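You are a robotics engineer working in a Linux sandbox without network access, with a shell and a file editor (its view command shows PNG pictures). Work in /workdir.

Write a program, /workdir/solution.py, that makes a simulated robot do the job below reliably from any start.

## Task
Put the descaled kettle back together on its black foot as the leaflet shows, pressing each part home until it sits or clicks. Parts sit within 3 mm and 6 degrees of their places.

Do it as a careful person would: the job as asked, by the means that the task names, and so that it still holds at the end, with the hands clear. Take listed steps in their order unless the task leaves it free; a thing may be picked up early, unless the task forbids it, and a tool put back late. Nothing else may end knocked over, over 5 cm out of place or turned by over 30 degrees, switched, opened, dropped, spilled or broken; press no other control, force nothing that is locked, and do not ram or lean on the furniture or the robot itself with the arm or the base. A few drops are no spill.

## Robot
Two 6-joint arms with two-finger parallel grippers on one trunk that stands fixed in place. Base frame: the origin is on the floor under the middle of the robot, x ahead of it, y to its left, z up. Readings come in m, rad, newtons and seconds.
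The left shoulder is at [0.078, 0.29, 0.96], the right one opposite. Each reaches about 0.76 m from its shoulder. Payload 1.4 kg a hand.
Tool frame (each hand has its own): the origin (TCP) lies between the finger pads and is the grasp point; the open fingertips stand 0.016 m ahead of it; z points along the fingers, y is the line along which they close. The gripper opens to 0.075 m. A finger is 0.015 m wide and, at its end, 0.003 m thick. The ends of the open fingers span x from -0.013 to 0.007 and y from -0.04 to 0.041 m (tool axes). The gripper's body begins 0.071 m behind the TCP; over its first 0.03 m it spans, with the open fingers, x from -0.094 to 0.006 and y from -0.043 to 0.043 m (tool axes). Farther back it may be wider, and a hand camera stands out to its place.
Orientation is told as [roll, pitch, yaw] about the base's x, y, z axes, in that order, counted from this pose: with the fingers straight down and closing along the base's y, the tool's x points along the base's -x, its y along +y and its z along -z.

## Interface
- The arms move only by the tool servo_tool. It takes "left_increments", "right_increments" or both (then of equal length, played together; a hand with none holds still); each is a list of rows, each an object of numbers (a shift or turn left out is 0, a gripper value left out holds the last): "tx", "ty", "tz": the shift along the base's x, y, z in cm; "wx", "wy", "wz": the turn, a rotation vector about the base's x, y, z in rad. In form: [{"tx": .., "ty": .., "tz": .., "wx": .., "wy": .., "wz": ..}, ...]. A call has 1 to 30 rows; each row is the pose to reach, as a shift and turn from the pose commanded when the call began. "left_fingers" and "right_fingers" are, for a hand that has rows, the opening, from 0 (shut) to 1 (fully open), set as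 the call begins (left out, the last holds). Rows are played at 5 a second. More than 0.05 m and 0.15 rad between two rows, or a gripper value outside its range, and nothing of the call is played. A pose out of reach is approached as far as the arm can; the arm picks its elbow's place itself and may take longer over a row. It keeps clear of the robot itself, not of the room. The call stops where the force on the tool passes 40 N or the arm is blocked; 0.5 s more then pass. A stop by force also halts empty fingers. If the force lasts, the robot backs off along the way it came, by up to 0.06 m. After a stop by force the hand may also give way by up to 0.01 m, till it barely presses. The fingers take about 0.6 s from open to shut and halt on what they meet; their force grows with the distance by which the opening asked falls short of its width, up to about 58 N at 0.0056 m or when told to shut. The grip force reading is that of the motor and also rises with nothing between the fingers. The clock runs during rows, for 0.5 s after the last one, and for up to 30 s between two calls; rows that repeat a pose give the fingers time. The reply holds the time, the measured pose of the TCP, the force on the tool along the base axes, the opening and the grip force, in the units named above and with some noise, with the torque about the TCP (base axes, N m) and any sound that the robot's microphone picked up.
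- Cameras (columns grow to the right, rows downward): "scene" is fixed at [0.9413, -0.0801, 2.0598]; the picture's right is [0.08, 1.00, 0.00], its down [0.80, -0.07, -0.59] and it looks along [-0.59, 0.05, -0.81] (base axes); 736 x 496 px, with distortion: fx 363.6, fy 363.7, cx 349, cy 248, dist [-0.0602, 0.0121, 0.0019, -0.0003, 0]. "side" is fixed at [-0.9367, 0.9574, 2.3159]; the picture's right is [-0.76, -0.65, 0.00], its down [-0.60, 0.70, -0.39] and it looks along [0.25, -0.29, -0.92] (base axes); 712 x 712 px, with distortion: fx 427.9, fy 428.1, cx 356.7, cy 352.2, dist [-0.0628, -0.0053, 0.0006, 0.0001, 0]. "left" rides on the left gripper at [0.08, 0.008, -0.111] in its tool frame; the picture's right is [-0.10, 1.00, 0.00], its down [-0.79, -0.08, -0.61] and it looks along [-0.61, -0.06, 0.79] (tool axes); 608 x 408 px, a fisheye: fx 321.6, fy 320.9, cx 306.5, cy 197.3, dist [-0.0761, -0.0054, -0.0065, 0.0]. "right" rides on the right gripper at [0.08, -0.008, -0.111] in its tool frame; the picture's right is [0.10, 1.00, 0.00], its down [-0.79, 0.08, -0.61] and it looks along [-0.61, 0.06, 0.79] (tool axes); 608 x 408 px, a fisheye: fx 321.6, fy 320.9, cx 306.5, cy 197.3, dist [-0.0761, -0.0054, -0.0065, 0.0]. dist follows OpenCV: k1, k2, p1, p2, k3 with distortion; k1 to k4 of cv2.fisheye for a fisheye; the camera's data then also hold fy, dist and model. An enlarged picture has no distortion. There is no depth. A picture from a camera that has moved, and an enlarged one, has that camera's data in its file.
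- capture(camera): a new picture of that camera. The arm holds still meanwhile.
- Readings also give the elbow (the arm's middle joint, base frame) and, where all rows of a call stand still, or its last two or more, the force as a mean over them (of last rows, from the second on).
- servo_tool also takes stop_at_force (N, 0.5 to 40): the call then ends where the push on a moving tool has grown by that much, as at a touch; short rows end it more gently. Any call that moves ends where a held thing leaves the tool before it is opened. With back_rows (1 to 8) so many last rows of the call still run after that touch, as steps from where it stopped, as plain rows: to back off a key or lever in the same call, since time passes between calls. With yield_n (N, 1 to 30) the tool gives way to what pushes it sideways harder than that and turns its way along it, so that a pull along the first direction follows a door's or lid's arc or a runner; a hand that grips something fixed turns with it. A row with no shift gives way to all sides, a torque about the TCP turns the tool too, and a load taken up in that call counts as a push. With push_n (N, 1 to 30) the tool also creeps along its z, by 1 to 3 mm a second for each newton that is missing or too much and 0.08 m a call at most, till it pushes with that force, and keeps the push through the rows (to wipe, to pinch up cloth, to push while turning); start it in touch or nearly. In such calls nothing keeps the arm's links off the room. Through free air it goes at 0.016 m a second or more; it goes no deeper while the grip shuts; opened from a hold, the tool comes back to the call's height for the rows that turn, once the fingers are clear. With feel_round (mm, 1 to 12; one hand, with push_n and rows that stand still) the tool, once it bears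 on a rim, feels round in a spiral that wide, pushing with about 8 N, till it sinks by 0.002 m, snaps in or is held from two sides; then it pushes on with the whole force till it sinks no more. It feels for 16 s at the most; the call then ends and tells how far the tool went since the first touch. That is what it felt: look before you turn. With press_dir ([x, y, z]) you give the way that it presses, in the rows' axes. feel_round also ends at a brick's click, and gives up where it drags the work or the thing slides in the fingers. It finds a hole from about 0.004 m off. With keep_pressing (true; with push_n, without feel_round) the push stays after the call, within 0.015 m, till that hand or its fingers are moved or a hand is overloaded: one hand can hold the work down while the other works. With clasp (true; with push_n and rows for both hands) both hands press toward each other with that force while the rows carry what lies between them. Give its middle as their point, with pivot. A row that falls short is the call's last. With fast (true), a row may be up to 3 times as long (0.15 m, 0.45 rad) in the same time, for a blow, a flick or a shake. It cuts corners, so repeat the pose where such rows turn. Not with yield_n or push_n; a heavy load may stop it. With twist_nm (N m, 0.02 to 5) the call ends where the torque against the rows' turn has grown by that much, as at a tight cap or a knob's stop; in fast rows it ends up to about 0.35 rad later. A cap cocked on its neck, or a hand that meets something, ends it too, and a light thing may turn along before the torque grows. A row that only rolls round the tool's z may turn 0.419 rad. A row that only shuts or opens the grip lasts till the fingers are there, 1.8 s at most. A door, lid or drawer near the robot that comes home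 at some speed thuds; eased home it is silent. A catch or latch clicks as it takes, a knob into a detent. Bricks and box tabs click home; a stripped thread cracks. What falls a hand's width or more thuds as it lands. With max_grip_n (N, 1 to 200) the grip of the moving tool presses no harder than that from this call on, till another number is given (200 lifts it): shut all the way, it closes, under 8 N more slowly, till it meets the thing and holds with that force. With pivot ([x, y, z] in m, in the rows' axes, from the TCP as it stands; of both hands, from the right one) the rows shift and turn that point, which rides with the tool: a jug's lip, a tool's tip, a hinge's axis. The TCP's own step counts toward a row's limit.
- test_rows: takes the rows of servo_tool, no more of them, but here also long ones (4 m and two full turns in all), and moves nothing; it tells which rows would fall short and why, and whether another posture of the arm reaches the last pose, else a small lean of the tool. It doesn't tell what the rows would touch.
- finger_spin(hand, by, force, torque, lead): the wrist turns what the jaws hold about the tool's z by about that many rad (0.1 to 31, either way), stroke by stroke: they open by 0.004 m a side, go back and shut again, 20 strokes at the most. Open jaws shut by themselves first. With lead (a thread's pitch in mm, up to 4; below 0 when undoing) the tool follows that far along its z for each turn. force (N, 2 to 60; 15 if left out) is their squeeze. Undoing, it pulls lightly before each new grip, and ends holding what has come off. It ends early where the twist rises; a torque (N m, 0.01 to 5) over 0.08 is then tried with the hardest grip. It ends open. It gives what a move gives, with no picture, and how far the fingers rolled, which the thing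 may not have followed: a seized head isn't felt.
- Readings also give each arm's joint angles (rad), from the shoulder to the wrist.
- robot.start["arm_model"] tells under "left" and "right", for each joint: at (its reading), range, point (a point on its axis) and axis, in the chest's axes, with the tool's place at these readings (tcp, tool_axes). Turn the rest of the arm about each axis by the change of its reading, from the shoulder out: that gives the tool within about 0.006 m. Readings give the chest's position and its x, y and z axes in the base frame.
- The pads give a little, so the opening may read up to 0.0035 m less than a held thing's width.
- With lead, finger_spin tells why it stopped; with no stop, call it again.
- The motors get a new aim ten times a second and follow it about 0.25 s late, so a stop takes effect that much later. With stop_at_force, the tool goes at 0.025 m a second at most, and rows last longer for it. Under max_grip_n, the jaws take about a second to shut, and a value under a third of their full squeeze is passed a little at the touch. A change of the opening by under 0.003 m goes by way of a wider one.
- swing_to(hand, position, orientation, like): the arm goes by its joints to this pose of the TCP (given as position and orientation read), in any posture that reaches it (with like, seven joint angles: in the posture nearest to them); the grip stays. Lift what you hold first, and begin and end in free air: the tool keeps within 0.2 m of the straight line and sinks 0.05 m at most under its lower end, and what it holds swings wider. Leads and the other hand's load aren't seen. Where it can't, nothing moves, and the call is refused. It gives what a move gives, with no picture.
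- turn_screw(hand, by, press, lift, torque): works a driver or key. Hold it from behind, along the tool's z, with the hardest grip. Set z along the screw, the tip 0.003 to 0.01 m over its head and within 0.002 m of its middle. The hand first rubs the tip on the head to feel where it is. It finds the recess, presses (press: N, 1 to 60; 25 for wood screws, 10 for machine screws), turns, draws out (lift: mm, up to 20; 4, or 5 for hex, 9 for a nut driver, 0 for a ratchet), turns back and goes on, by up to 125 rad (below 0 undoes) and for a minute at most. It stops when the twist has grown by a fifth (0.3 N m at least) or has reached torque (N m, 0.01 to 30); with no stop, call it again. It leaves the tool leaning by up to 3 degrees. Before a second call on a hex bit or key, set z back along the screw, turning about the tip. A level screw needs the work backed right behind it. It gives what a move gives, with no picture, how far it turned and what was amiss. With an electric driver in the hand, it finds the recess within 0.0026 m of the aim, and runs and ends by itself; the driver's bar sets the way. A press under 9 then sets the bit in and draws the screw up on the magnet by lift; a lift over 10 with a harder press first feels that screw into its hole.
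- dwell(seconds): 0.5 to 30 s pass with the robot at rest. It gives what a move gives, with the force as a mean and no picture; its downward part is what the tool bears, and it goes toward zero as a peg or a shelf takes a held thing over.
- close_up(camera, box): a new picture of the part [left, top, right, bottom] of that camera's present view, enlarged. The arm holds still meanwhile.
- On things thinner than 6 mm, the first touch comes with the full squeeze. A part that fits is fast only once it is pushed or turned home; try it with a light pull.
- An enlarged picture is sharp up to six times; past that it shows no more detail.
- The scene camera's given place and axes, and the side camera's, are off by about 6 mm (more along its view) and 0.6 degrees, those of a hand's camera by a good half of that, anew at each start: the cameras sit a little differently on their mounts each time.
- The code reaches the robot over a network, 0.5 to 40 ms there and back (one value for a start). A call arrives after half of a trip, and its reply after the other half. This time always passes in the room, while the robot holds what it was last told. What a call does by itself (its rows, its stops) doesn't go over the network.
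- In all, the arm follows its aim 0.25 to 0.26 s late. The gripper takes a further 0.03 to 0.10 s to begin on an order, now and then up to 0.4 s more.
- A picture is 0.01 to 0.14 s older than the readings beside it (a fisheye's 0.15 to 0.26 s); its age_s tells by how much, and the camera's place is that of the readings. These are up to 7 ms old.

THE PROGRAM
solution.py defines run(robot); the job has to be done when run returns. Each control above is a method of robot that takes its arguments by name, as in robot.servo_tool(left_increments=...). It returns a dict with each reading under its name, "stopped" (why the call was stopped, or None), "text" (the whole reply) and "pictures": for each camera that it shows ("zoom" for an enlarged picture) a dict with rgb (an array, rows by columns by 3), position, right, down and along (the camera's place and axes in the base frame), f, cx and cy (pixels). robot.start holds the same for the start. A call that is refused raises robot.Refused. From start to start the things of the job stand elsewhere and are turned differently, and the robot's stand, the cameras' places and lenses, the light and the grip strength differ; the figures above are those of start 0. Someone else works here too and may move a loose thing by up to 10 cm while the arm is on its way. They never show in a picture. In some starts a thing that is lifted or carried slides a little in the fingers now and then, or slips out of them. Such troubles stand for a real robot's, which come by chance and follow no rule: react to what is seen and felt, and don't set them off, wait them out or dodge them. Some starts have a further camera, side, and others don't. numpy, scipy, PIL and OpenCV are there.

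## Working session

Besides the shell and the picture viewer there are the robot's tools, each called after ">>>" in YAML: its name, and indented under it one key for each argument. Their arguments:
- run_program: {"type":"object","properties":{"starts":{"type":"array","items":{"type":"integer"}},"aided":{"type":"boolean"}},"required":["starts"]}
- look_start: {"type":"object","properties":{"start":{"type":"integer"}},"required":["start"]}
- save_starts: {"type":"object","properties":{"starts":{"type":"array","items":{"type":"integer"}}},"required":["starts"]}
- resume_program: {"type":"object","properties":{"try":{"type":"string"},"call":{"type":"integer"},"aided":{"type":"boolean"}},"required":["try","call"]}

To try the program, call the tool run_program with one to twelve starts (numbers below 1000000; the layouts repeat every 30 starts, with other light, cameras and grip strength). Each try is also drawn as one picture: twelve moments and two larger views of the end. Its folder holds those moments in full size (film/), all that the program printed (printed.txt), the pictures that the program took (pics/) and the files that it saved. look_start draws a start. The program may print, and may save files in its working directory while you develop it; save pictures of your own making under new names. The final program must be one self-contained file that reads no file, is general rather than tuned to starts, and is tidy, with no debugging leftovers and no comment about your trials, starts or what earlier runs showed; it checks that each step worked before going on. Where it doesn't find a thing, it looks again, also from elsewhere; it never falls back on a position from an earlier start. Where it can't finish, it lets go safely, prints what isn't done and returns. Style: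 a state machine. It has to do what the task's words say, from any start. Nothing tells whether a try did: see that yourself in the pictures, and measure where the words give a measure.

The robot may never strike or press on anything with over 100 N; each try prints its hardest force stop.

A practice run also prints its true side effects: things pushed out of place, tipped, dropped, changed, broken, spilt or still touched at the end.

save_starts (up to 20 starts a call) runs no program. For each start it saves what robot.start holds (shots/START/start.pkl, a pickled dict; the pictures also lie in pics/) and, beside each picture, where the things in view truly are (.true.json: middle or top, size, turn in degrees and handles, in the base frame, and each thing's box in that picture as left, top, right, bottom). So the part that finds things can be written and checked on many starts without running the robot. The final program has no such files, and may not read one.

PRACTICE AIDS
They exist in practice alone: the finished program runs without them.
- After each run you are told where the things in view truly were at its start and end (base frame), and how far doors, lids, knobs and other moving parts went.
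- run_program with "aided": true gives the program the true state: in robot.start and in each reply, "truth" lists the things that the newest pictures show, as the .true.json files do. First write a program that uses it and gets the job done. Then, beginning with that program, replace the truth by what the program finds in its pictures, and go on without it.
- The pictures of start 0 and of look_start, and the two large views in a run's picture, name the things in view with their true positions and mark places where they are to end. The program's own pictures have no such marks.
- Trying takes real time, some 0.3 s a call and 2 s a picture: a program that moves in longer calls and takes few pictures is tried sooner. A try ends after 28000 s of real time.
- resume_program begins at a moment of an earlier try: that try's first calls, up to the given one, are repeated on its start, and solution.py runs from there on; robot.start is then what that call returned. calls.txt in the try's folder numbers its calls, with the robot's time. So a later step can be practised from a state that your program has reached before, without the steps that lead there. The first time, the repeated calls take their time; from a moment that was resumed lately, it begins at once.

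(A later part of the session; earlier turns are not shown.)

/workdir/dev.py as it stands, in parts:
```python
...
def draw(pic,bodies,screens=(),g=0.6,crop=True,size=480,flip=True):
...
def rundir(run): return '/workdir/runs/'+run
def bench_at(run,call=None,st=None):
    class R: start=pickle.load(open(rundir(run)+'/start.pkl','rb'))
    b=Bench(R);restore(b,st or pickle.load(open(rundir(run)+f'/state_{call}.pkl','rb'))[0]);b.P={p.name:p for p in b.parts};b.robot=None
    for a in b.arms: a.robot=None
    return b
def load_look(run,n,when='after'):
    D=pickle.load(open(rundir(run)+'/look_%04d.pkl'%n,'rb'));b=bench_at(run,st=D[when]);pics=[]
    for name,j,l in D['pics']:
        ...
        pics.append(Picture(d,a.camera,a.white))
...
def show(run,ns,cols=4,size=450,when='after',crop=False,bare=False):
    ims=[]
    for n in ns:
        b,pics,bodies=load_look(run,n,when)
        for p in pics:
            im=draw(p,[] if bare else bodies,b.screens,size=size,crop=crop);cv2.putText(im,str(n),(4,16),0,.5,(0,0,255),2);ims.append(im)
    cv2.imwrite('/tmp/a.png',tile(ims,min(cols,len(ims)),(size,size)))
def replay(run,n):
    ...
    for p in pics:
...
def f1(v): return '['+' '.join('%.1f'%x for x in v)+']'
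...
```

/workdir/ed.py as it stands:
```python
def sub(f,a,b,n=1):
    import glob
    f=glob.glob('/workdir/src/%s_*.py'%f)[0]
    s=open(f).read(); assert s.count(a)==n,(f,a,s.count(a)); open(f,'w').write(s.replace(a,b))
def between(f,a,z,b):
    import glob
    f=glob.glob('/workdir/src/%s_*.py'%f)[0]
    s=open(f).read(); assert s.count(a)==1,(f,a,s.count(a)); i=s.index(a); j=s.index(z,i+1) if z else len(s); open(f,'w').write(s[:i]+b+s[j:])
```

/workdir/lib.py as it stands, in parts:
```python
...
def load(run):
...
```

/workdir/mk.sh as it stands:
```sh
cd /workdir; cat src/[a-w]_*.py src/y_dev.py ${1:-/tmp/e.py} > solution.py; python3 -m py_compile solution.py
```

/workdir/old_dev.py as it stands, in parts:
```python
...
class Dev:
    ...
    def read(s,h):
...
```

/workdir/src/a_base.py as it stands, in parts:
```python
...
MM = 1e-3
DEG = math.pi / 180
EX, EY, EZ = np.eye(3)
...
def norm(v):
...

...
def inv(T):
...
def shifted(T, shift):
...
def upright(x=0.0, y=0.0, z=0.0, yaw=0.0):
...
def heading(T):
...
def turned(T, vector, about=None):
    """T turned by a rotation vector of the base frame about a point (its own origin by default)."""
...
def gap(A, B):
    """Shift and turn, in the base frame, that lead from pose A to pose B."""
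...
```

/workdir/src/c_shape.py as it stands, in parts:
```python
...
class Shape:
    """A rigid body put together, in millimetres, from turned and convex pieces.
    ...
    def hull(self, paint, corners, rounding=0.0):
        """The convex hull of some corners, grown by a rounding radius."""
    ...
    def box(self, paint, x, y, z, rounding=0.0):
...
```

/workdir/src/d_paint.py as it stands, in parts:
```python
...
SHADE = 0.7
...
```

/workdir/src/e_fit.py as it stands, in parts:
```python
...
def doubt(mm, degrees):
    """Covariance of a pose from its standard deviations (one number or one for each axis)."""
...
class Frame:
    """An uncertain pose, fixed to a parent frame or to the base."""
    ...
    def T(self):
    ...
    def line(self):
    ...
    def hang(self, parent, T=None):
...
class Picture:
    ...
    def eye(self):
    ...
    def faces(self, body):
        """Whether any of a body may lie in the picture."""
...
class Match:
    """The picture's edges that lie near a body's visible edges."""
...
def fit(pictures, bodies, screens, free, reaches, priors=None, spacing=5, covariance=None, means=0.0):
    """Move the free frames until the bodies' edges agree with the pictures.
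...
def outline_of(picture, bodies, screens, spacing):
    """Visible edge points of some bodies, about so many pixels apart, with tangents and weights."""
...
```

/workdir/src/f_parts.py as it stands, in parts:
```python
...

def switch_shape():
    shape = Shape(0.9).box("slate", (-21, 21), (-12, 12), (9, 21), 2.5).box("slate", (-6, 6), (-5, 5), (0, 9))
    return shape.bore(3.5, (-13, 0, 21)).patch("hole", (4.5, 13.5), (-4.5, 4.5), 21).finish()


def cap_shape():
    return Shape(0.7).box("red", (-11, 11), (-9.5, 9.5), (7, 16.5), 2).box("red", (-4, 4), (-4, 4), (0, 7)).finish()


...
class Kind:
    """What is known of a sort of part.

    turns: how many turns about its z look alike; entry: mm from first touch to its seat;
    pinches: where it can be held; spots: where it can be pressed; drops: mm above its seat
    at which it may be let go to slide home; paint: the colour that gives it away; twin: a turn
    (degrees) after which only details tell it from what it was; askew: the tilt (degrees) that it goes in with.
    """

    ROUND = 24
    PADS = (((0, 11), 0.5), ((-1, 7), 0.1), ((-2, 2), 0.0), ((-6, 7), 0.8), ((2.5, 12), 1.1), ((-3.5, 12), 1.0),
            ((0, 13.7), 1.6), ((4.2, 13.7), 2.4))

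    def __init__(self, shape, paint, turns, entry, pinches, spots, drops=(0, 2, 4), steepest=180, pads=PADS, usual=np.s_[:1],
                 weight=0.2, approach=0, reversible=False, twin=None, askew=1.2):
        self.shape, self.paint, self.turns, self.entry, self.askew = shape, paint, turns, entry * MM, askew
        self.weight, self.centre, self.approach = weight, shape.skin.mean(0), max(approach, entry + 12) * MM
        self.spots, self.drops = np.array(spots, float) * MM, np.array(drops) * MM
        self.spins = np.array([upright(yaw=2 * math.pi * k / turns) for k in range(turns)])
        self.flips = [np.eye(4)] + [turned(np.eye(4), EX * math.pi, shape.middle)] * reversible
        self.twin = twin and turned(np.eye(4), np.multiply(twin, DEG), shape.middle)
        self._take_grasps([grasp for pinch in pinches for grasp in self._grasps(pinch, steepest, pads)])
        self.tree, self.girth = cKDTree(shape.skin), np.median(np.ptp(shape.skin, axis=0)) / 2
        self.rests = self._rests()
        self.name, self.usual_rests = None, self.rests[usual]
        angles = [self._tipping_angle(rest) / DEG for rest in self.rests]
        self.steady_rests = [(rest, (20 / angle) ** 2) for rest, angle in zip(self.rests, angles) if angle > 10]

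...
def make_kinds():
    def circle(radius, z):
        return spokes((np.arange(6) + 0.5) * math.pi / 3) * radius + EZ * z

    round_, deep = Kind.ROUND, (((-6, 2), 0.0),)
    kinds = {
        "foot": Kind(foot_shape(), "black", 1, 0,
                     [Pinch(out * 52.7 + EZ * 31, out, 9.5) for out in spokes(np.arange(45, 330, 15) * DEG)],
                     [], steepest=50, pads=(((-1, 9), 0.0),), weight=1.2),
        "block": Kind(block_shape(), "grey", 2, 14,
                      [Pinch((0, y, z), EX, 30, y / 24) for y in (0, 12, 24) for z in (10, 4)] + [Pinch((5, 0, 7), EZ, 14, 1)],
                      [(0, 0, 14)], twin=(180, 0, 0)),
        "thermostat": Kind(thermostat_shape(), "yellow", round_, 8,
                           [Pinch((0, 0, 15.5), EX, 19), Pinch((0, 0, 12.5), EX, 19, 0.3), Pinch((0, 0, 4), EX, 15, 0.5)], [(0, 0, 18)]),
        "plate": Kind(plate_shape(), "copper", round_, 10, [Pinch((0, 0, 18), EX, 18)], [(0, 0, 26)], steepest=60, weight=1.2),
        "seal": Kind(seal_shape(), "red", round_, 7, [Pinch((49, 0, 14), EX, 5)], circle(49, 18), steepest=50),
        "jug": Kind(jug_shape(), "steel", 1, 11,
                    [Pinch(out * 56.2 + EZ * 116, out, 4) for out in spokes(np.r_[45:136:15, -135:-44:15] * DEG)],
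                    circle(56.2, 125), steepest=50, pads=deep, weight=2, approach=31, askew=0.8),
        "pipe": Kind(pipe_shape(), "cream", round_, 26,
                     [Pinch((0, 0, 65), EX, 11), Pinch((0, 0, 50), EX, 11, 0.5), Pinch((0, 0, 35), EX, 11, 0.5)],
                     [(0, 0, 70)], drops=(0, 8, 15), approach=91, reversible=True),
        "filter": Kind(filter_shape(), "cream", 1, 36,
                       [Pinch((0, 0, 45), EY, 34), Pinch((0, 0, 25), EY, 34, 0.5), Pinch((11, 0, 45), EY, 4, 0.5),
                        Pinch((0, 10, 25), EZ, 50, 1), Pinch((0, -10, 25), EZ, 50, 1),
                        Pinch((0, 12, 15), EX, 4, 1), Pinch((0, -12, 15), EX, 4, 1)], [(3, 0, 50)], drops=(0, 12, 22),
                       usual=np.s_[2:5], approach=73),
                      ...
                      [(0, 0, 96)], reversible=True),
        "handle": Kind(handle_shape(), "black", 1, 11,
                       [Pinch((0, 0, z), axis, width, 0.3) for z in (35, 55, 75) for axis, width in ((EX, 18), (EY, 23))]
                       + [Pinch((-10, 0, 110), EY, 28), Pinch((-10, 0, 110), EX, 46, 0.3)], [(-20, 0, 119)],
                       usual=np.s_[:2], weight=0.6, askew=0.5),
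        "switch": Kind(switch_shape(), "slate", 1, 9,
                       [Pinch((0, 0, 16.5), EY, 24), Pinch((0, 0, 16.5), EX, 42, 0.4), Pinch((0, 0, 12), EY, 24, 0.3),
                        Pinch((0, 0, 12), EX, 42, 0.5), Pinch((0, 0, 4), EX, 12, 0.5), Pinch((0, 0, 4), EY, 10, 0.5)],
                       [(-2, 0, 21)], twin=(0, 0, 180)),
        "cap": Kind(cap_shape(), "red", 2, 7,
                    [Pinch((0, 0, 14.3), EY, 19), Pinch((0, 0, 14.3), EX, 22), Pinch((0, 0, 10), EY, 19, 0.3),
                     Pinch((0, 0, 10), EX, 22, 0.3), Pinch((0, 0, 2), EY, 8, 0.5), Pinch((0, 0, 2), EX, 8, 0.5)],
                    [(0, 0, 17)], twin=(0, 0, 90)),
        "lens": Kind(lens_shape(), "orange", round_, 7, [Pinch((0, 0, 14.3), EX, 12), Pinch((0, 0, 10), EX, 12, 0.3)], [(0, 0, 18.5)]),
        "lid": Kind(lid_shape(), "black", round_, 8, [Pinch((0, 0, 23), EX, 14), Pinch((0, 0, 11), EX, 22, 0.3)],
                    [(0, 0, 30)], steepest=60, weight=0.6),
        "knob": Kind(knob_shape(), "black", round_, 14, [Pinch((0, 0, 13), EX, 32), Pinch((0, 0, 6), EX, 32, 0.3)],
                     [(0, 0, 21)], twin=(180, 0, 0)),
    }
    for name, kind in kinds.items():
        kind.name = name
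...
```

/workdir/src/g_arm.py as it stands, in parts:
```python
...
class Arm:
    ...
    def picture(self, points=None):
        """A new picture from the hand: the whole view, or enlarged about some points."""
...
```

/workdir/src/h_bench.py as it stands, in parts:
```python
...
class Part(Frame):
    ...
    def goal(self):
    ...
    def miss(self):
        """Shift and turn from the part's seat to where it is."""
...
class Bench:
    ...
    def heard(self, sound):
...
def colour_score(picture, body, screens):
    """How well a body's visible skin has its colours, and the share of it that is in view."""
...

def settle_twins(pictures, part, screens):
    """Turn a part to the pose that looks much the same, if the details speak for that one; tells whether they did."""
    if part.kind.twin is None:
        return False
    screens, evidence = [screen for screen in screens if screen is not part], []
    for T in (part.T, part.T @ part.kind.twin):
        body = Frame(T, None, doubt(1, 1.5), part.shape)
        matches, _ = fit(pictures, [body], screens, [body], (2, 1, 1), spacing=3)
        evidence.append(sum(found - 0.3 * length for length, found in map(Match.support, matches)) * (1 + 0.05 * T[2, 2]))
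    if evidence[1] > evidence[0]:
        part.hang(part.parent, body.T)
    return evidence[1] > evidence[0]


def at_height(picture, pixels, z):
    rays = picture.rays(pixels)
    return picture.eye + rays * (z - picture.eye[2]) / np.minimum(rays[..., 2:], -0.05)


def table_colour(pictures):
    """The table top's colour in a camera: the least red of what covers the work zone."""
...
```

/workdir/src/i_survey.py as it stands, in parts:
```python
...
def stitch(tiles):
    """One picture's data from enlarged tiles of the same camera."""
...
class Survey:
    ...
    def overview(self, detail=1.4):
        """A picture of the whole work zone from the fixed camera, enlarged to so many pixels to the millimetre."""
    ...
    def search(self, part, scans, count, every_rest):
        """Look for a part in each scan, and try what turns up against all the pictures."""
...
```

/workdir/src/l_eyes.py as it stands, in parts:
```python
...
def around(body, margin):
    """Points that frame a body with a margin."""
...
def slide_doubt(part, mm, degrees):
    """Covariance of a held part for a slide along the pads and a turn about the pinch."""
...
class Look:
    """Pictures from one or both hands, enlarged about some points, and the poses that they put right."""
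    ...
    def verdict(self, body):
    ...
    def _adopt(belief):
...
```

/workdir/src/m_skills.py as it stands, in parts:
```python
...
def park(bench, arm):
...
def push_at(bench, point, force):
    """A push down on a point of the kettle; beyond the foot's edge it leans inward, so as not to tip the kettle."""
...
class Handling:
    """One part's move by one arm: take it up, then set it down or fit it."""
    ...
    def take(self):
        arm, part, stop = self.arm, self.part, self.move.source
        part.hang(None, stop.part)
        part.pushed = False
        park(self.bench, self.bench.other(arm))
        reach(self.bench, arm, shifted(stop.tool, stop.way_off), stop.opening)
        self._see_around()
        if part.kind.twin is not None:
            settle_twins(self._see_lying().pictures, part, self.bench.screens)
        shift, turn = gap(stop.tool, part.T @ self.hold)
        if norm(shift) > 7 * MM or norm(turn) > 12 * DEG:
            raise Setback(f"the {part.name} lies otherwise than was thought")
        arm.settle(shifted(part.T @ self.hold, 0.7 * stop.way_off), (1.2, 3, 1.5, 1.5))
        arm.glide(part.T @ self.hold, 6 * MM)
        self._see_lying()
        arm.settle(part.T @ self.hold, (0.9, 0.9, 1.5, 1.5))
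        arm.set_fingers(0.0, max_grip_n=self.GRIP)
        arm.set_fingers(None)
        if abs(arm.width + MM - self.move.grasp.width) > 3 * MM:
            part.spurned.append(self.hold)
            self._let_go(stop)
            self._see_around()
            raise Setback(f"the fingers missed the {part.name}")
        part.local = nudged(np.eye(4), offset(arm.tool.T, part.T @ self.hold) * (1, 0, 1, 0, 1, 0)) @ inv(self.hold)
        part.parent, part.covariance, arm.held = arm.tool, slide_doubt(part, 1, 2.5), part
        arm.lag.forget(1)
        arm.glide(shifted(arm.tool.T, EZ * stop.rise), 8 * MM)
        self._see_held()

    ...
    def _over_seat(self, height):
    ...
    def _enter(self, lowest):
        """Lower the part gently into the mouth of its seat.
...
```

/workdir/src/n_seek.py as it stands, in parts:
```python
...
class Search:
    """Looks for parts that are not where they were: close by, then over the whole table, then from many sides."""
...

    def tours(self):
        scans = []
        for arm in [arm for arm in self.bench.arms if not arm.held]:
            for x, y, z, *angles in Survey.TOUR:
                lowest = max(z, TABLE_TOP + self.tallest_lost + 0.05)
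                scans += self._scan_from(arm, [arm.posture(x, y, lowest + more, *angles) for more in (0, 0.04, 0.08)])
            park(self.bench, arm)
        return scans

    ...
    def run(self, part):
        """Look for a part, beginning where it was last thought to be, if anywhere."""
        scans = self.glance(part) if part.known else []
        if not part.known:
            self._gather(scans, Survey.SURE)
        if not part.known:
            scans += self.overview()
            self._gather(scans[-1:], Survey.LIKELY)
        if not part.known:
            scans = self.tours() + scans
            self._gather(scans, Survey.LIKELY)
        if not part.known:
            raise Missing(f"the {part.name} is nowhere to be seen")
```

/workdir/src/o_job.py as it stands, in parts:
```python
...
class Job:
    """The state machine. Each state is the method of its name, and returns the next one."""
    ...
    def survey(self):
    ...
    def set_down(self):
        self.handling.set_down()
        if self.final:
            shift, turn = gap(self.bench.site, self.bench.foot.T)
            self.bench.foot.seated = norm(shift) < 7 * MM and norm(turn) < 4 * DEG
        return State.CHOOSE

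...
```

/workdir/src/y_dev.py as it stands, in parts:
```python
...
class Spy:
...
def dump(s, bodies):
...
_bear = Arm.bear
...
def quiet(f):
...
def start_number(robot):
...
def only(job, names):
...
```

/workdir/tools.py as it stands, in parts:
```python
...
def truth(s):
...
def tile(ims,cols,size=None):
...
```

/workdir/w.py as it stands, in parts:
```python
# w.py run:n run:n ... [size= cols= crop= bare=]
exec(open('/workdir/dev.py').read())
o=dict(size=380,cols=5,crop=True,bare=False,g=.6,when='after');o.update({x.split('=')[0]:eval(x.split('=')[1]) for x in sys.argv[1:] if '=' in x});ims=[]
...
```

```bash
cd /workdir && cat > /tmp/a.py <<'E'
exec(open('/workdir/dev.py').read())
for n in (860,861,864,871):
    b,pics,bodies=load_look('023_start4',n);print(n,f1(bodies[0].T[:3,2]/DEG),f1(bodies[0].T[:3,3]/MM))
b,arms,pics,bodies=replay('023_start4',871);p=bodies[0]
look=Look(b,arms);look.fit([p],[p],[{p:(p.local,slide_doubt(p,4,8))}]);ims=[]
for w,bel in look.results:
    look._adopt(bel);print(w,look.verdict(p),f1(p.T[:3,2]/DEG),f1(p.T[:3,3]/MM));ims.append(draw(pics[0],[p],b.screens,size=520))
cv2.imwrite('/tmp/a.png',tile([ims[0],ims[2]],2,(520,520)))
E
python3 /tmp/a.py; cat src/e_fit.py
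```

```text
860 [3.4 -2.3 57.2] [629.8 -334.2 749.4]
861 [1.7 -0.4 57.3] [631.1 -334.1 749.3]
864 [1.6 0.1 57.3] [631.2 -334.1 749.2]
871 [12.8 1.3 55.8] [636.2 -333.9 767.7]
0.7044859492464627 0.712115520656829 [2.7 0.3 57.2] [632.5 -334.4 770.3]
0.6271197280025608 0.6740627590739483 [6.6 0.6 56.9] [631.4 -334.5 769.9]
0.8627728453314519 0.7664084908264419 [12.8 1.3 55.8] [636.3 -333.9 767.7]


# ------------------------------------------------------------ pose fitting

def doubt(mm, degrees):
    """Covariance of a pose from its standard deviations (one number or one for each axis)."""
    return np.diag(np.r_[np.ones(3) * mm * MM, np.ones(3) * degrees * DEG] ** 2)


def into(T, covariance):
    """A pose covariance given in a parent's axes, in the axes of the pose T."""
    R = np.kron(np.eye(2), T[:3, :3])
    return R.T @ covariance @ R


def offset(A, B):
    """Shift and turn from A to B as one vector, in the axes of A."""
    D = inv(A) @ B
    return np.r_[D[:3, 3], cv2.Rodrigues(D[:3, :3])[0].ravel()]


def nudged(T, step):
    return T @ pose(rot(step[3:]), step[:3])


class Frame:
    """An uncertain pose, fixed to a parent frame or to the base."""

    def __init__(self, local, parent=None, covariance=None, shape=None):
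        self.local, self.parent, self.covariance, self.shape = local, parent, covariance, shape

    @property
    def T(self):
        return self.local if self.parent is None else self.parent.T @ self.local

    @property
    def middle(self):
        return carry(self.T, self.shape.middle)

    def line(self):
        return [self] + (self.parent.line() if self.parent else [])

    def hang(self, parent, T=None):
        T = self.T if T is None else T
        self.parent, self.local = parent, T if parent is None else inv(parent.T) @ T


class Picture:
    def __init__(self, data, frame, white):
        self.lens, self.frame, self.white = Lens(data), frame, np.asarray(white, np.float32)
        self.levels = [np.ascontiguousarray(data["rgb"], np.uint8)]
        for _ in range(4):
            self.levels.append(cv2.pyrDown(self.levels[-1]))
        self.axis, *corners = self.lens.rays(self.lens.size * np.array([(0.5, 0.5), (0, 0), (0, 1), (1, 0), (1, 1)]))
        self.spread = math.acos(min(corners @ self.axis))
        self.blinds, self.shade, self.edge_maps = [], 0.0, {}

    @property
    def eye(self):
        return self.frame.T[:3, 3]

    def pixels(self, points):
        return self.lens.pixels(carry(inv(self.frame.T), points))

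    def rays(self, pixels):
        return self.lens.rays(pixels) @ self.frame.T[:3, :3].T

    def holds(self, pixels, border=3):
        inside = ((pixels > border) & (pixels < self.lens.size - 1 - border)).all(-1)
        if self.lens.model == "fisheye":
            inside &= np.linalg.norm(pixels - self.lens.centre, axis=-1) < 0.49 * self.lens.size[0]
        return inside

    def scale(self, point):
        """Pixels to the metre at a point."""
        return self.lens.focal[0] / norm(point - self.eye)

    def edges(self, point, detail):
        """The edge map whose cells are about as large as some detail at a point."""
        level = int(np.clip(math.log2(detail * self.scale(point)), 0, 4))
        if level not in self.edge_maps:
            self.edge_maps[level] = EdgeMap(self, level)
        return self.edge_maps[level]

    def faces(self, body):
        """Whether any of a body may lie in the picture."""
        middle = carry(inv(self.frame.T), body.middle)
        return (norm(middle) < body.shape.radius
                or math.acos(unit(middle) @ self.axis) < self.spread + math.asin(body.shape.radius / norm(middle)))

    def sample(self, pixels, level=0):
        image = self.levels[level]
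        grid = np.clip(pixels.reshape(len(pixels), -1, 2) / 2 ** level, 0, np.array(image.shape[1::-1]) - 1).astype(np.float32)
        left, top, width, height = cv2.boundingRect(grid.reshape(-1, 2))
        values = cv2.remap(image[top:top + height + 1, left:left + width + 1].astype(np.float32), grid - np.float32([left, top]),
                           None, cv2.INTER_LINEAR, borderMode=cv2.BORDER_REPLICATE)
        return values.reshape(pixels.shape[:-1] + (3,))

    def open_to(self, points, screens):
        """Which points lie in the picture with none of the screening bodies in front of them."""
        free = self.holds(self.pixels(points))
        for body in self.blinds + screens:
            if not free.any():
                break
            back = inv(body.T)
            eye, own = carry(back, self.eye), carry(back, points[free])
            towards = body.shape.middle - eye
            if norm(towards) ** 2 - np.maximum(unit(own - eye) @ towards, 0).max() ** 2 < body.shape.radius ** 2:
                free[free] = ~body.shape.hides(eye, own, slack=0.8 * MM)
        return free


class Match:
    """The picture's edges that lie near a body's visible edges."""

    CHOICES = 3

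    def __init__(self, picture, body, screens, reach, spacing=5):
        self.picture, self.body = picture, body
        shape, T = body.shape, body.T
        self.scale = picture.scale(body.middle)
        self.reach = max(3.0, reach * self.scale)
        level = int(np.clip(math.ceil(math.log2(self.reach / 9)), 0, 4))
        stride = 2 ** level
        spacing = max(spacing * math.sqrt(stride) / self.scale, shape.radius / 40)
        index, points, outward, outline = shape.edges_from(carry(inv(T), picture.eye), spacing)
        points, outward = carry(T, points), outward @ T[:3, :3].T
        keep = picture.open_to(points, [s for s in screens if s is not body])
        border = keep & (outline | (shape.kind[index] == Shape.MARK))
        if border.any():
            pixels = picture.pixels(points)
            crowded = math.hypot(max(1.2 * self.reach, 4), spacing * self.scale / 2)
            keep &= border | (cKDTree(pixels[border]).query(pixels)[0] > crowded)
        self.index, points, outward, self.outline = index[keep], points[keep], outward[keep], outline[keep]
        self.count = len(self.index)
        if not self.count:
            return
        self.origin = picture.pixels(points)
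        along = (picture.pixels(points + shape.tangent[self.index] @ T[:3, :3].T * 1e-5) - self.origin) / 1e-5
        self.share = np.minimum(np.linalg.norm(along, axis=1) * np.maximum(shape.length[self.index], spacing), 12)
        along = unit(along)
        self.normal = along[:, ::-1] * [1, -1]
        self.normal *= np.sign(((picture.pixels(points + outward * 1e-5) - self.origin) * self.normal).sum(1, keepdims=True))
        half = math.ceil(self.reach / stride) + 3
        steps = np.arange(-half, half + 1) * stride
        grid = (self.origin[:, None, None] + steps[:, None, None] * self.normal[:, None, None]
                + np.array([-1.5, 0, 1.5])[:, None] * stride * along[:, None, None])
        self._choose(picture.sample(grid, level).mean(2), steps, stride)

    def _choose(self, profile, steps, stride):
        shape = self.body.shape
        change = profile[:, 2:] - profile[:, :-2]
        change = np.sqrt((change ** 2).mean(2) + 2 * change.var(2))
        before, peak, after = change[:, 1:-3], change[:, 2:-2], change[:, 3:-1]
        floor = 2.0 + 0.06 * profile[:, 3:-3].mean(2)
        quality = np.where((peak >= before) & (peak > after), peak ** 2 / (peak ** 2 + floor ** 2), 0)
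        plain, like = (likeness(profile / self.picture.white, shape.paint[self.index, None], shade) for shade in (0, self.picture.shade))
        inner, outer = np.maximum(like[:, :-6], like[:, 1:-5]), np.maximum(like[:, 6:], like[:, 5:-1])
        border = (self.outline | (shape.kind[self.index] == Shape.MARK))[:, None]
        quality *= np.where(border, (0.1 + 0.9 * inner) * (1 - 0.4 * plain[:, 6:]), 0.1 + 0.5 * np.minimum(inner, outer))
        brighter = (profile[:, 5:-1] - profile[:, 1:-5]).sum(2) > 0
        quality *= np.where((shape.paint[self.index, None] == PAINT_NAMES.index("hole")) & ~brighter, 0.2, 1)
        strength = quality * np.sqrt(peak / (peak + 6 * floor))
        best = np.argsort(-strength, axis=1)[:, :self.CHOICES]
        exact = steps[3:-3] + stride * 0.5 * (before - after) / np.minimum(before - 2 * peak + after, -1e-6)
        self.found, self.quality, self.strength = (np.take_along_axis(a, best, 1) for a in (exact, quality, strength))

    @property
    def grain(self):
        """How closely, in pixels, model and picture can be expected to agree."""
        return math.hypot(0.5, 0.15 * MM * self.scale)

    def misses(self):
        T = self.body.T
        points = carry(T, self.body.shape.contour(carry(inv(T), self.picture.eye), self.index)[0])
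        probes = points[:, None] + np.vstack([np.zeros(3), np.eye(3) * 1e-6])
        across = ((self.picture.pixels(probes) - self.origin[:, None]) * self.normal[:, None]).sum(2)
        return points, (across[:, 1:] - across[:, :1]) / 1e-6, across[:, :1] - self.found

    def pulls(self, slack):
        """Points, gradients, residuals and weights, with the choices weighed at a share of the reach."""
        points, gradient, misses = self.misses()
        width = max(1.3 * self.grain, slack * self.reach)
        belief = self.strength * np.exp(-0.5 * np.minimum((misses / width) ** 2, 60))
        total = belief.sum(1)
        weight = total / (total + 0.25) * self.share / 25 / max(self.grain, 0.3 * width) ** 2
        return points, gradient, (belief * misses).sum(1) / (total + 1e-30), weight

    def support(self):
        """Length of the visible edges, in pixels, and how much of it the picture bears out."""
        if not self.count:
            return 0.0, 0.0
        agree = (self.quality * np.exp(-0.5 * np.minimum((self.misses()[2] / (1.6 * self.grain)) ** 2, 60))).max(1)
        border = self.outline | (self.body.shape.kind[self.index] == Shape.MARK)
        weight = self.share * np.where(border, 1, 0.4)
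        return float(weight.sum()), float(weight @ np.minimum(agree / np.where(border, 0.7, 0.45), 1))


def levers(frame, points, gradient):
    """How the residuals change with a small shift and turn of a frame that carries the points."""
    T = frame.T
    return np.hstack([gradient @ T[:3, :3], np.cross(points - T[:3, 3], gradient) @ T[:3, :3]])


def fit(pictures, bodies, screens, free, reaches, priors=None, spacing=5, covariance=None, means=0.0):
    """Move the free frames until the bodies' edges agree with the pictures.

    The reaches (mm) tell, round by round, how far from each edge to look. Returns the last
    round's matches and the covariance of the free frames.
    """
    priors = priors or [frame.local for frame in free]
    slots = {id(frame): np.arange(6 * i, 6 * i + 6) for i, frame in enumerate(free)}
    certainty = np.linalg.inv(linalg.block_diag(*[frame.covariance for frame in free]) if covariance is None else covariance)
    matches, information = [], certainty
    for reach in reaches:
        matches = [Match(picture, body, screens, reach * MM, spacing) for picture in pictures for body in bodies
                   if picture.faces(body)]
        matches = [match for match in matches if match.count]
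        for slack in (0.6, 0.4, 0.25, 0.15):
            information = certainty.copy()
            pull = certainty @ (np.concatenate([offset(prior, frame.local) for prior, frame in zip(priors, free)]) - means)
            for match in matches:
                points, gradient, residual, weight = match.pulls(slack)
                seen, seeing = match.body.line(), match.picture.frame.line()
                movers = [(1 if frame in seen else -1, frame) for frame in free if (frame in seen) != (frame in seeing)]
                if movers:
                    J = np.hstack([sign * levers(frame, points, gradient) for sign, frame in movers])
                    rows = np.concatenate([slots[id(frame)] for _, frame in movers])
                    information[np.ix_(rows, rows)] += (J.T * weight) @ J
                    pull[rows] += J.T @ (weight * residual)
            step = -np.linalg.solve(information, pull)
            for frame in free:
                frame.local = nudged(frame.local, step[slots[id(frame)]])
    return matches, np.linalg.inv(information)


def score(matches, body=None):
    """The share of a body's visible edges that the pictures bear out."""
    sums = np.sum([(1e-9, 0)] + [m.support() for m in matches if body is None or m.body is body], axis=0)
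    return sums[1] / sums[0]


class EdgeMap:
    """How strongly a picture shows edges of each direction, for sliding outlines across it."""

    BINS = 8

    def __init__(self, picture, level):
        self.picture, self.stride = picture, 2 ** level
        image = picture.levels[level].astype(np.float32)
        grey = image.mean(2, keepdims=True)
        image = grey + 1.7 * (image - grey)
        dx, dy = (cv2.Sobel(image, cv2.CV_32F, *order) / 4 for order in ((1, 0), (0, 1)))
        xx, yy, xy = (dx * dx).mean(2), (dy * dy).mean(2), (dx * dy).mean(2)
        strength = (xx + yy) / (xx + yy + (3 + 0.1 * grey[..., 0]) ** 2)
        angle = np.arctan2(2 * xy, xx - yy)
        self.maps = np.stack([cv2.GaussianBlur(strength * (np.maximum(np.cos(angle - 2 * math.pi * b / self.BINS), 0) ** 2 - 0.15),
                                               (0, 0), 0.7) for b in range(self.BINS)]).astype(np.float32)
        self.maps[:, [0, -1]] = self.maps[:, :, [0, -1]] = 0

    def _directions(self, points, tangents, weights):
        pixels = self.picture.pixels(points)
        along = self.picture.pixels(points + tangents * 1e-5) - pixels
        weights = weights * np.linalg.norm(along, axis=1)
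        bins = np.round(np.arctan2(along[:, 0], -along[:, 1]) / math.pi * self.BINS).astype(int) % self.BINS
        return pixels, bins, (weights / (weights.sum() + 1e-15)).astype(np.float32)

    def agreement(self, points, tangents, weights, shifts):
        """How well edge points agree after each of some shifts in space."""
        _, bins, weights = self._directions(points, tangents, weights)
        cells = np.round(self.picture.pixels(points + shifts[:, None]) / self.stride)
        columns, rows = np.moveaxis(np.clip(cells, 0, np.array(self.maps.shape[:0:-1]) - 1).astype(int), -1, 0)
        return self.maps[bins, rows, columns] @ weights

    def slide(self, points, tangents, weights, reach):
        """The shift in pixels, within the reach, at which edge points agree best, and how well."""
        pixels, bins, weights = self._directions(points, tangents, weights)
        steps = np.arange(-math.ceil(reach / self.stride), math.ceil(reach / self.stride) + 1)
        _, height, width = self.maps.shape
        columns, rows = (np.clip(np.round(pixels[:, k, None] / self.stride).astype(int) + steps, 0, size - 1)
                         for k, size in enumerate((width, height)))
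        cells = ((bins[:, None] * height + rows) * width)[:, :, None] + columns[:, None]
        total = np.tensordot(weights, self.maps.ravel().take(cells), 1)
        row, column = np.unravel_index(total.argmax(), total.shape)
        return np.array([steps[column], steps[row]]) * self.stride, float(total[row, column])


def outline_of(picture, bodies, screens, spacing):
    """Visible edge points of some bodies, about so many pixels apart, with tangents and weights."""
    rows = []
    for body in bodies:
        T, shape = body.T, body.shape
        index, points, _, outline = shape.edges_from(carry(inv(T), picture.eye), spacing / picture.scale(body.middle))
        points = carry(T, points)
        weights = np.where(outline | (shape.kind[index] == Shape.MARK), 1, 0.3)
        row = np.column_stack([points, shape.tangent[index] @ T[:3, :3].T, weights])
        rows.append(row if screens is None else row[picture.open_to(points, [s for s in screens if s is not body])])
    rows = np.vstack(rows)
    return rows[:, :3], rows[:, 3:6], rows[:, 6]
```

View /tmp/a.png

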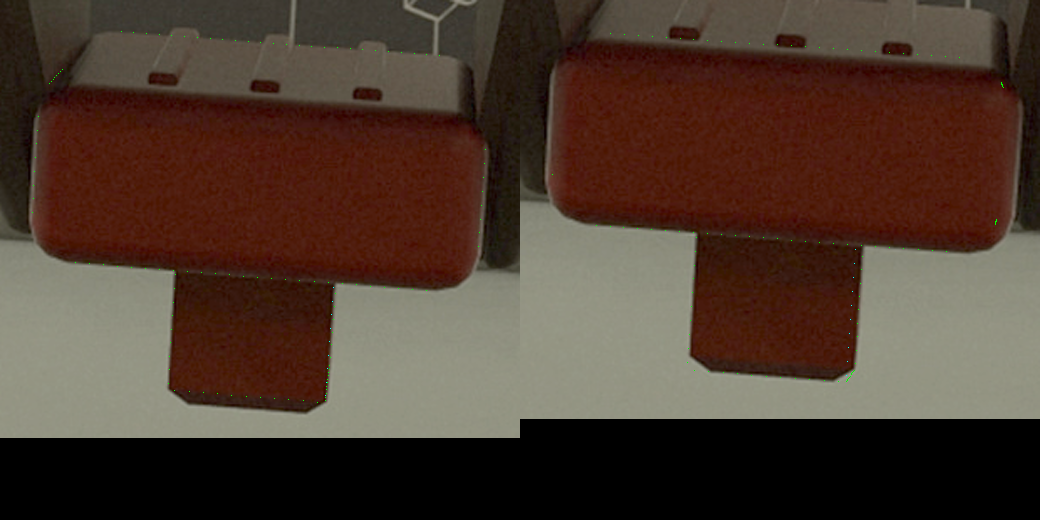

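```bash
cd /workdir && cat > /tmp/e.py <<'E'
from ed import *
between('h', 'def settle_twins', 'def at_height', '''def settle_twins(pictures, part, screens):
    """Turn a part to a pose that looks much the same, if the details speak for that one."""
    screens, pictures = [screen for screen in screens if screen is not part], [picture for picture in pictures if picture.faces(part)]

    def colours(T):
        return sum((like - 0.4) * seen for like, seen in (colour_score(picture, Frame(T, shape=part.shape), screens) for picture in pictures))

    def edges(body):
        matches, _ = fit(pictures, [body], screens, [body], (max(2, 0.06 * part.shape.radius / MM), 2, 1, 1), spacing=3)
        return sum(found - 0.3 * length for length, found in map(Match.support, matches)) * (1 + 0.05 * body.T[2, 2])

    if part.kind.twins:
        own, rival = (Frame(T, None, doubt(1, (1.5, 1.5, 3)), part.shape) for T in (part.T, max(part.T @ part.kind.twins, key=colours)))
        if edges(rival) > edges(own):
            part.hang(part.parent, rival.T)


''')
sub('f', 'twin=None, askew', 'twins=(), askew')
sub('f', 'self.twin = twin and turned(np.eye(4), np.multiply(twin, DEG), shape.middle)', 'self.twins = [turned(np.eye(4), np.multiply(twin, DEG), shape.middle * EZ) for twin in twins]')
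sub('f', 'twin=(180, 0, 0)', 'twins=[180 * EX]', 2)
sub('f', 'twin=(0, 0, 180)', 'twins=[180 * EZ]')
sub('f', 'twin=(0, 0, 90)', 'twins=[90 * EZ]')
sub('f', 'twin: a turn\n', 'twins: turns\n')
sub('f', "round_, deep = Kind.ROUND, (((-6, 2), 0.0),)", "round_, deep, headings = Kind.ROUND, (((-6, 2), 0.0),), np.outer(range(12, 350, 6), EZ)")
sub('f', "pads=(((-1, 9), 0.0),), weight=1.2)", "pads=(((-1, 9), 0.0),), weight=1.2, twins=headings)")
sub('f', "approach=31, askew=0.8)", "approach=31, twins=headings, askew=0.8)")
sub('m', 'if part.kind.twin is not None:', 'if part.kind.twins:')
sub('f', '''def switch_shape():
    shape = Shape(0.9).box("slate", (-21, 21), (-12, 12), (9, 21), 2.5).box("slate", (-6, 6), (-5, 5), (0, 9))
''', '''def peg_corners(x, y, height):
    return [(a * (x - bevel), b * (y - bevel), z) for a in (-1, 1) for b in (-1, 1) for z, bevel in ((0, 1), (1, 0), (height, 0))]


def switch_shape():
    shape = Shape(0.9).box("slate", (-21, 21), (-12, 12), (9, 21), 2.5).hull("slate", peg_corners(6, 5, 9))
''')
sub('f', '.box("red", (-4, 4), (-4, 4), (0, 7))', '.hull("red", peg_corners(4, 4, 7))')
E
PYTHONPATH=. python3 /tmp/e.py; cat > /tmp/a.py <<'E'
exec(open('/workdir/dev.py').read())
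import re
def tyaw(b,k): return [t['yaw'] for n,t in b.truth.items() if k in n][0]
for n in (109,112,124):
    b,pics,bodies=load_look('023_start1',n);p=b.foot;pics[0].shade=SHADE;h=heading(p.T);t=time.time();settle_twins(pics,p,b.screens);print(n,round(h/DEG),round(heading(p.T)/DEG),tyaw(b,'foot'),'%.1fs'%(time.time()-t))
for s in range(10):
    L=open('/workdir/runs/023_start%d/log.txt'%s).read();o=[]
    for k,n in re.findall(r'\n(foot|jug) [lr].*\n  look (\d+)',L):
        b,pics,bodies=load_look('023_start%d'%s,int(n));p=bodies[0];pics[0].shade=SHADE;T=p.local;r=''
        for d in (0,25,-50,130):
            p.local=T@upright(yaw=d*DEG);settle_twins(pics,p,b.screens);r+=' %.0f'%(heading(inv(T)@p.local)/DEG)
        o.append(k+r)
    print(s,o)
E
python3 /tmp/a.py
```

```text
109 -30 -30 15.0 0.2s
112 -31 -31 15.0 0.2s
124 68 68 112.0 0.2s
0 ['foot 0 -4 175 175', 'jug 0 25 -50 -60']
1 ['foot -0 25 11 11', 'foot -0 25 46 46', 'jug 0 -23 -24 -24']
2 ['foot -0 0 -0 -0', 'jug -0 25 -50 130']
3 ['foot 0 0 -0 -0', 'jug 0 25 -50 -54']
4 ['foot 0 -0 -0 -0', 'foot -0 0 0 0', 'jug -0 -48 -50 -51']
5 ['foot -0 -167 -157 -157', 'jug 0 25 -50 -45']
6 ['foot 0 25 -50 -152', 'jug 0 -26 -26 -26']
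7 ['foot 0 0 0 0', 'jug -0 25 -50 -37', 'jug -0 25 -19 -19']
8 ['foot -0 -0 -0 -0', 'jug 0 -132 -132 130']
9 ['foot -0 -3 0 0', 'jug 0 -143 -132 -132']
```

```bash
cd /workdir && cat > /tmp/e.py <<'E'
from ed import *
between('h', '    def colours(T):', 'def at_height', '''    def promise(T):
        body, total = Frame(T, shape=part.shape), 0.0
        for picture in pictures:
            edges = picture.edges(part.middle, 3 * MM)
            agreement = edges.agreement(*outline_of(picture, [body], screens, 2 * edges.stride), np.zeros((1, 3)))[0]
            total += agreement * colour_score(picture, body, screens)[0]
        return total

    def evidence(body):
        matches, _ = fit(pictures, [body], screens, [body], (max(2, 0.06 * part.shape.radius / MM), 2, 1, 1), spacing=3)
        return sum(found - 0.3 * length for length, found in map(Match.support, matches)) * (1 + 0.05 * body.T[2, 2])

    if part.kind.twins:
        poses = [part.T] + sorted(part.T @ part.kind.twins, key=promise)[-3:]
        bodies = [Frame(T, None, doubt(1, (1.5, 1.5, 3)), part.shape) for T in poses]
        best = max(bodies, key=evidence)
        if norm(gap(best.T, part.T)[1]) > 5 * DEG:
            part.hang(part.parent, best.T)


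''')
sub('n', '''    def tours(self):''', '''    def check_heading(self, part):
        """Have the fixed camera tell which way a nearly round part faces, as a hand's view may miss what shows it."""
        if len(part.kind.twins) > 1:
            for arm in self.bench.arms:
                park(self.bench, arm)
            settle_twins([self.survey.overview(0.8)], part, self.bench.fixtures)

    def tours(self):''')
sub('n', '''is nowhere to be seen")
''', '''is nowhere to be seen")
        if not part.parent:
            self.check_heading(part)
''')
sub('o', '''        if self.final:
            shift''', '''        if self.final:
            Search(self.surveyor).check_heading(self.bench.foot)
            shift''')
E
PYTHONPATH=. python3 /tmp/e.py; cat >> dev.py <<'E'
def overview_at(run,call):
    from PIL import Image
    more=pickle.load(open(rundir(run)+f'/state_{call}.pkl','rb'))[1];tiles=[]
    for f in sorted(glob.glob(rundir(run)+'/pics/0[01]*_zoom.json')):
        d=json.load(open(f));d['rgb']=np.array(Image.open(f[:-4]+'png').convert('RGB'));tiles.append(d)
    pic=Picture(stitch(tiles),Frame(more['scene']),np.ones(3));pic.white=table_colour([pic]);return pic
E
cat > /tmp/a.py <<'E'
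exec(open('/workdir/dev.py').read())
import re
for s in range(10):
    run='023_start%d'%s;L=open('/workdir/runs/%s/log.txt'%run).read();o=[];c=int(re.search(r'== CHOOSE.*call (\d+)',L)[1])
    b=bench_at(run,c);pic=overview_at(run,c)
    for p in (b.foot,b.P['jug']):
        T=p.local;r='%.2f'%verdict([pic],p,b.fixtures)
        for d in (0,25,-50,130):
            p.local=T@upright(yaw=d*DEG);t=time.time();settle_twins([pic],p,b.fixtures);r+=' %.0f'%(heading(inv(T)@p.local)/DEG)
        p.local=T;o.append(r)
    print(s,o,'%.1fs'%(time.time()-t))
E
python3 /tmp/a.py
```

```text
0 ['0.64 0 -0 -0 -0', '0.71 0 0 0 0'] 0.3s
1 ['0.73 -0 0 0 0', '0.64 0 -0 -0 -0'] 0.3s
2 ['0.71 -0 1 0 0', '0.75 -0 -0 -0 -0'] 0.3s
3 ['0.78 -0 0 0 0', '0.69 0 0 0 0'] 0.3s
4 ['0.69 0 -0 -0 -0', '0.74 -0 0 0 0'] 0.3s
5 ['0.70 -0 1 1 1', '0.75 -0 0 0 0'] 0.3s
6 ['0.64 0 -0 -0 -0', '0.75 -0 0 0 0'] 0.3s
7 ['0.73 0 0 0 0', '0.72 -0 0 0 0'] 0.3s
8 ['0.71 -0 0 0 0', '0.69 0 0 0 0'] 0.3s
9 ['0.71 -0 -0 -0 -0', '0.65 0 0 0 0'] 0.3s
```

```bash
cd /workdir && cat > exp1.py <<'E'
def run(robot):
    pickle.dump(robot.start, open('start.pkl', 'wb')); LIMIT[0] = 900
    quiet(lambda: experiment(robot))
PLANS = {0: ('foot jug handle', 'push'), 9: ('foot jug handle', 'pull twist'), 6: ('foot jug handle switch', 'pull'), 2: ('foot jug handle switch', 'gentle push pull'),
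         3: ('foot jug handle', 'gentle twist push'), 1: ('foot jug lid', 'push'), 4: ('foot jug lid', 'pull twist'), 5: ('foot jug lid knob', 'gentle push pull'), 7: ('foot jug lid knob', 'pull'), 8: ('foot jug', 'push pull twist')}
def experiment(robot):
    names, tests = PLANS[start_number(robot)]; job = Job(Spy(robot)); only(job, names); bench = job.bench
    _put = Handling.put_in
    def put_in(h):
        arm, part = h.arm, h.part
        if part.kind.name != names.split()[-1]: return _put(h)
        h._enter(0.0); hosts = part.host.line(); foot = bench.foot; F0 = foot.T; local = part.local
        def bal(): return bench.heard('snap') - bench.heard('pop')
        def do(force, up=0, yaw=0):
            T = turned(shifted(T0, EZ * up * MM), EZ * yaw * DEG, (T0 @ local)[:3, 3])
            _bear(arm, T, push_at(bench, part.goal[:3, 3], force), part.local[:3, 3]); F = arm.force
            look = Look(bench, h.watch.arms, np.vstack([around(part, 0.012), around(foot, 0.01)]))
            for x in hosts: x.covariance = doubt(1, 1)
            foot.covariance = doubt(2, 2); part.covariance = slide_doubt(part, .5, 1)
            out = sys.stdout; sys.stdout = open(os.devnull, 'w'); look.fit([part] + hosts, [part] + hosts); sys.stdout = out
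            print('X %d f%.1f up%.1f yaw%d F%s tool%s %.1f|' % (bench.robot.n, force, up, yaw, f1(F), f1(gap(T0, arm.tool.T)[0] / MM), gap(T0, arm.tool.T)[1][2] / DEG),
                  ' '.join('%s z%.1f%s' % (x.kind.name[:3], x.miss()[0][2] / MM, f1(x.miss()[1] / DEG)) for x in [part] + hosts[:-1]), 'foot z%.1f%s' % (gap(F0, foot.T)[0][2] / MM, f1(gap(F0, foot.T)[1] / DEG)),
                  '| ' + ' '.join('%s %d/%d/%d' % (k.split()[-1][:3], t['centre'][2] * 1000 + .5, t['yaw'], t['tilt']) for k, t in sorted(bench.robot.truth.items()) if any(w in k for w in names.split())), flush=True)
        def resnap(n):
            for up in (0, 1, 2, 4, 7):
                if bal() >= n: return
                do(0, up); do(3)
                if bal() < n: do(6)
        T0 = h._over_seat(0); n = bal() + 1; s0 = bench.heard('snap')
        for f in (0, .7, 1.4, 2, 3, 4, 5, 6, 8, 10) if 'gentle' in tests else (3, 6, 9):
            do(f)
            if bench.heard('snap') > s0: break
        for test in tests.split():
            p0 = bench.heard('pop')
            if test == 'push':
                for f in (3, 5, 7, 9, 12, 16) + (22, 30) * (part.kind.name in ('lid', 'knob')):
                    do(f)
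                    if bench.heard('pop') > p0 or norm(gap(F0, foot.T)[1][:2]) > 2 * DEG: break
                do(1); resnap(n)
            if test == 'pull':
                for up in (0, 1, 2, 4, 6, 9, 12, 16):
                    do(0, up)
                    if bench.heard('pop') > p0 or part.miss()[0][2] > 4 * MM: break
                do(0); do(3); resnap(n)
            if test == 'twist':
                for yaw in (2, 5, 9, -5):
                    do(1, 0, yaw)
                    if bench.heard('pop') > p0: break
                do(1); resnap(n)
        raise TimeoutError
    Handling.put_in = put_in
    job.run()
E
sh mk.sh exp1.py; cat > /tmp/a.py <<'E'
exec(open('/workdir/dev.py').read())
import re
for s in range(10):
    L=open('/workdir/runs/023_start%d/log.txt'%s).read();o=[]
    for k,n in re.findall(r'\n(foot|jug|control block|switch block|rocker cap|knob) [lr]\d.*\n(?:  look.*\n)*?  look (\d+) g\d/2',L):
        b,pics,bodies=load_look('023_start%d'%s,int(n));p=bodies[0];pics[0].shade=SHADE;T=p.local
        settle_twins(pics,p,b.screens);o.append('%s %.0f'%(k[:4],norm(gap(T,p.local)[1])/DEG))
    print(s,o)
E
python3 /tmp/a.py
```

```text
0 ['foot 0', 'cont 0', 'jug 0']
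1 ['foot 0', 'foot 91', 'cont 0', 'jug 0']
2 ['swit 0', 'foot 0', 'cont 0', 'jug 0']
3 ['swit 0', 'foot 0', 'cont 0', 'jug 0']
4 ['knob 0', 'foot 0', 'cont 0', 'jug 0', 'swit 0', 'rock 0']
5 ['foot 0', 'cont 0', 'jug 0']
6 ['foot 0', 'cont 180', 'cont 0', 'jug 0']
7 ['foot 0', 'cont 180', 'cont 0', 'jug 0', 'jug 18', 'swit 0', 'rock 0', 'knob 0']
8 ['foot 0', 'cont 0', 'jug 0']
9 ['foot 0', 'cont 0', 'jug 0']
```

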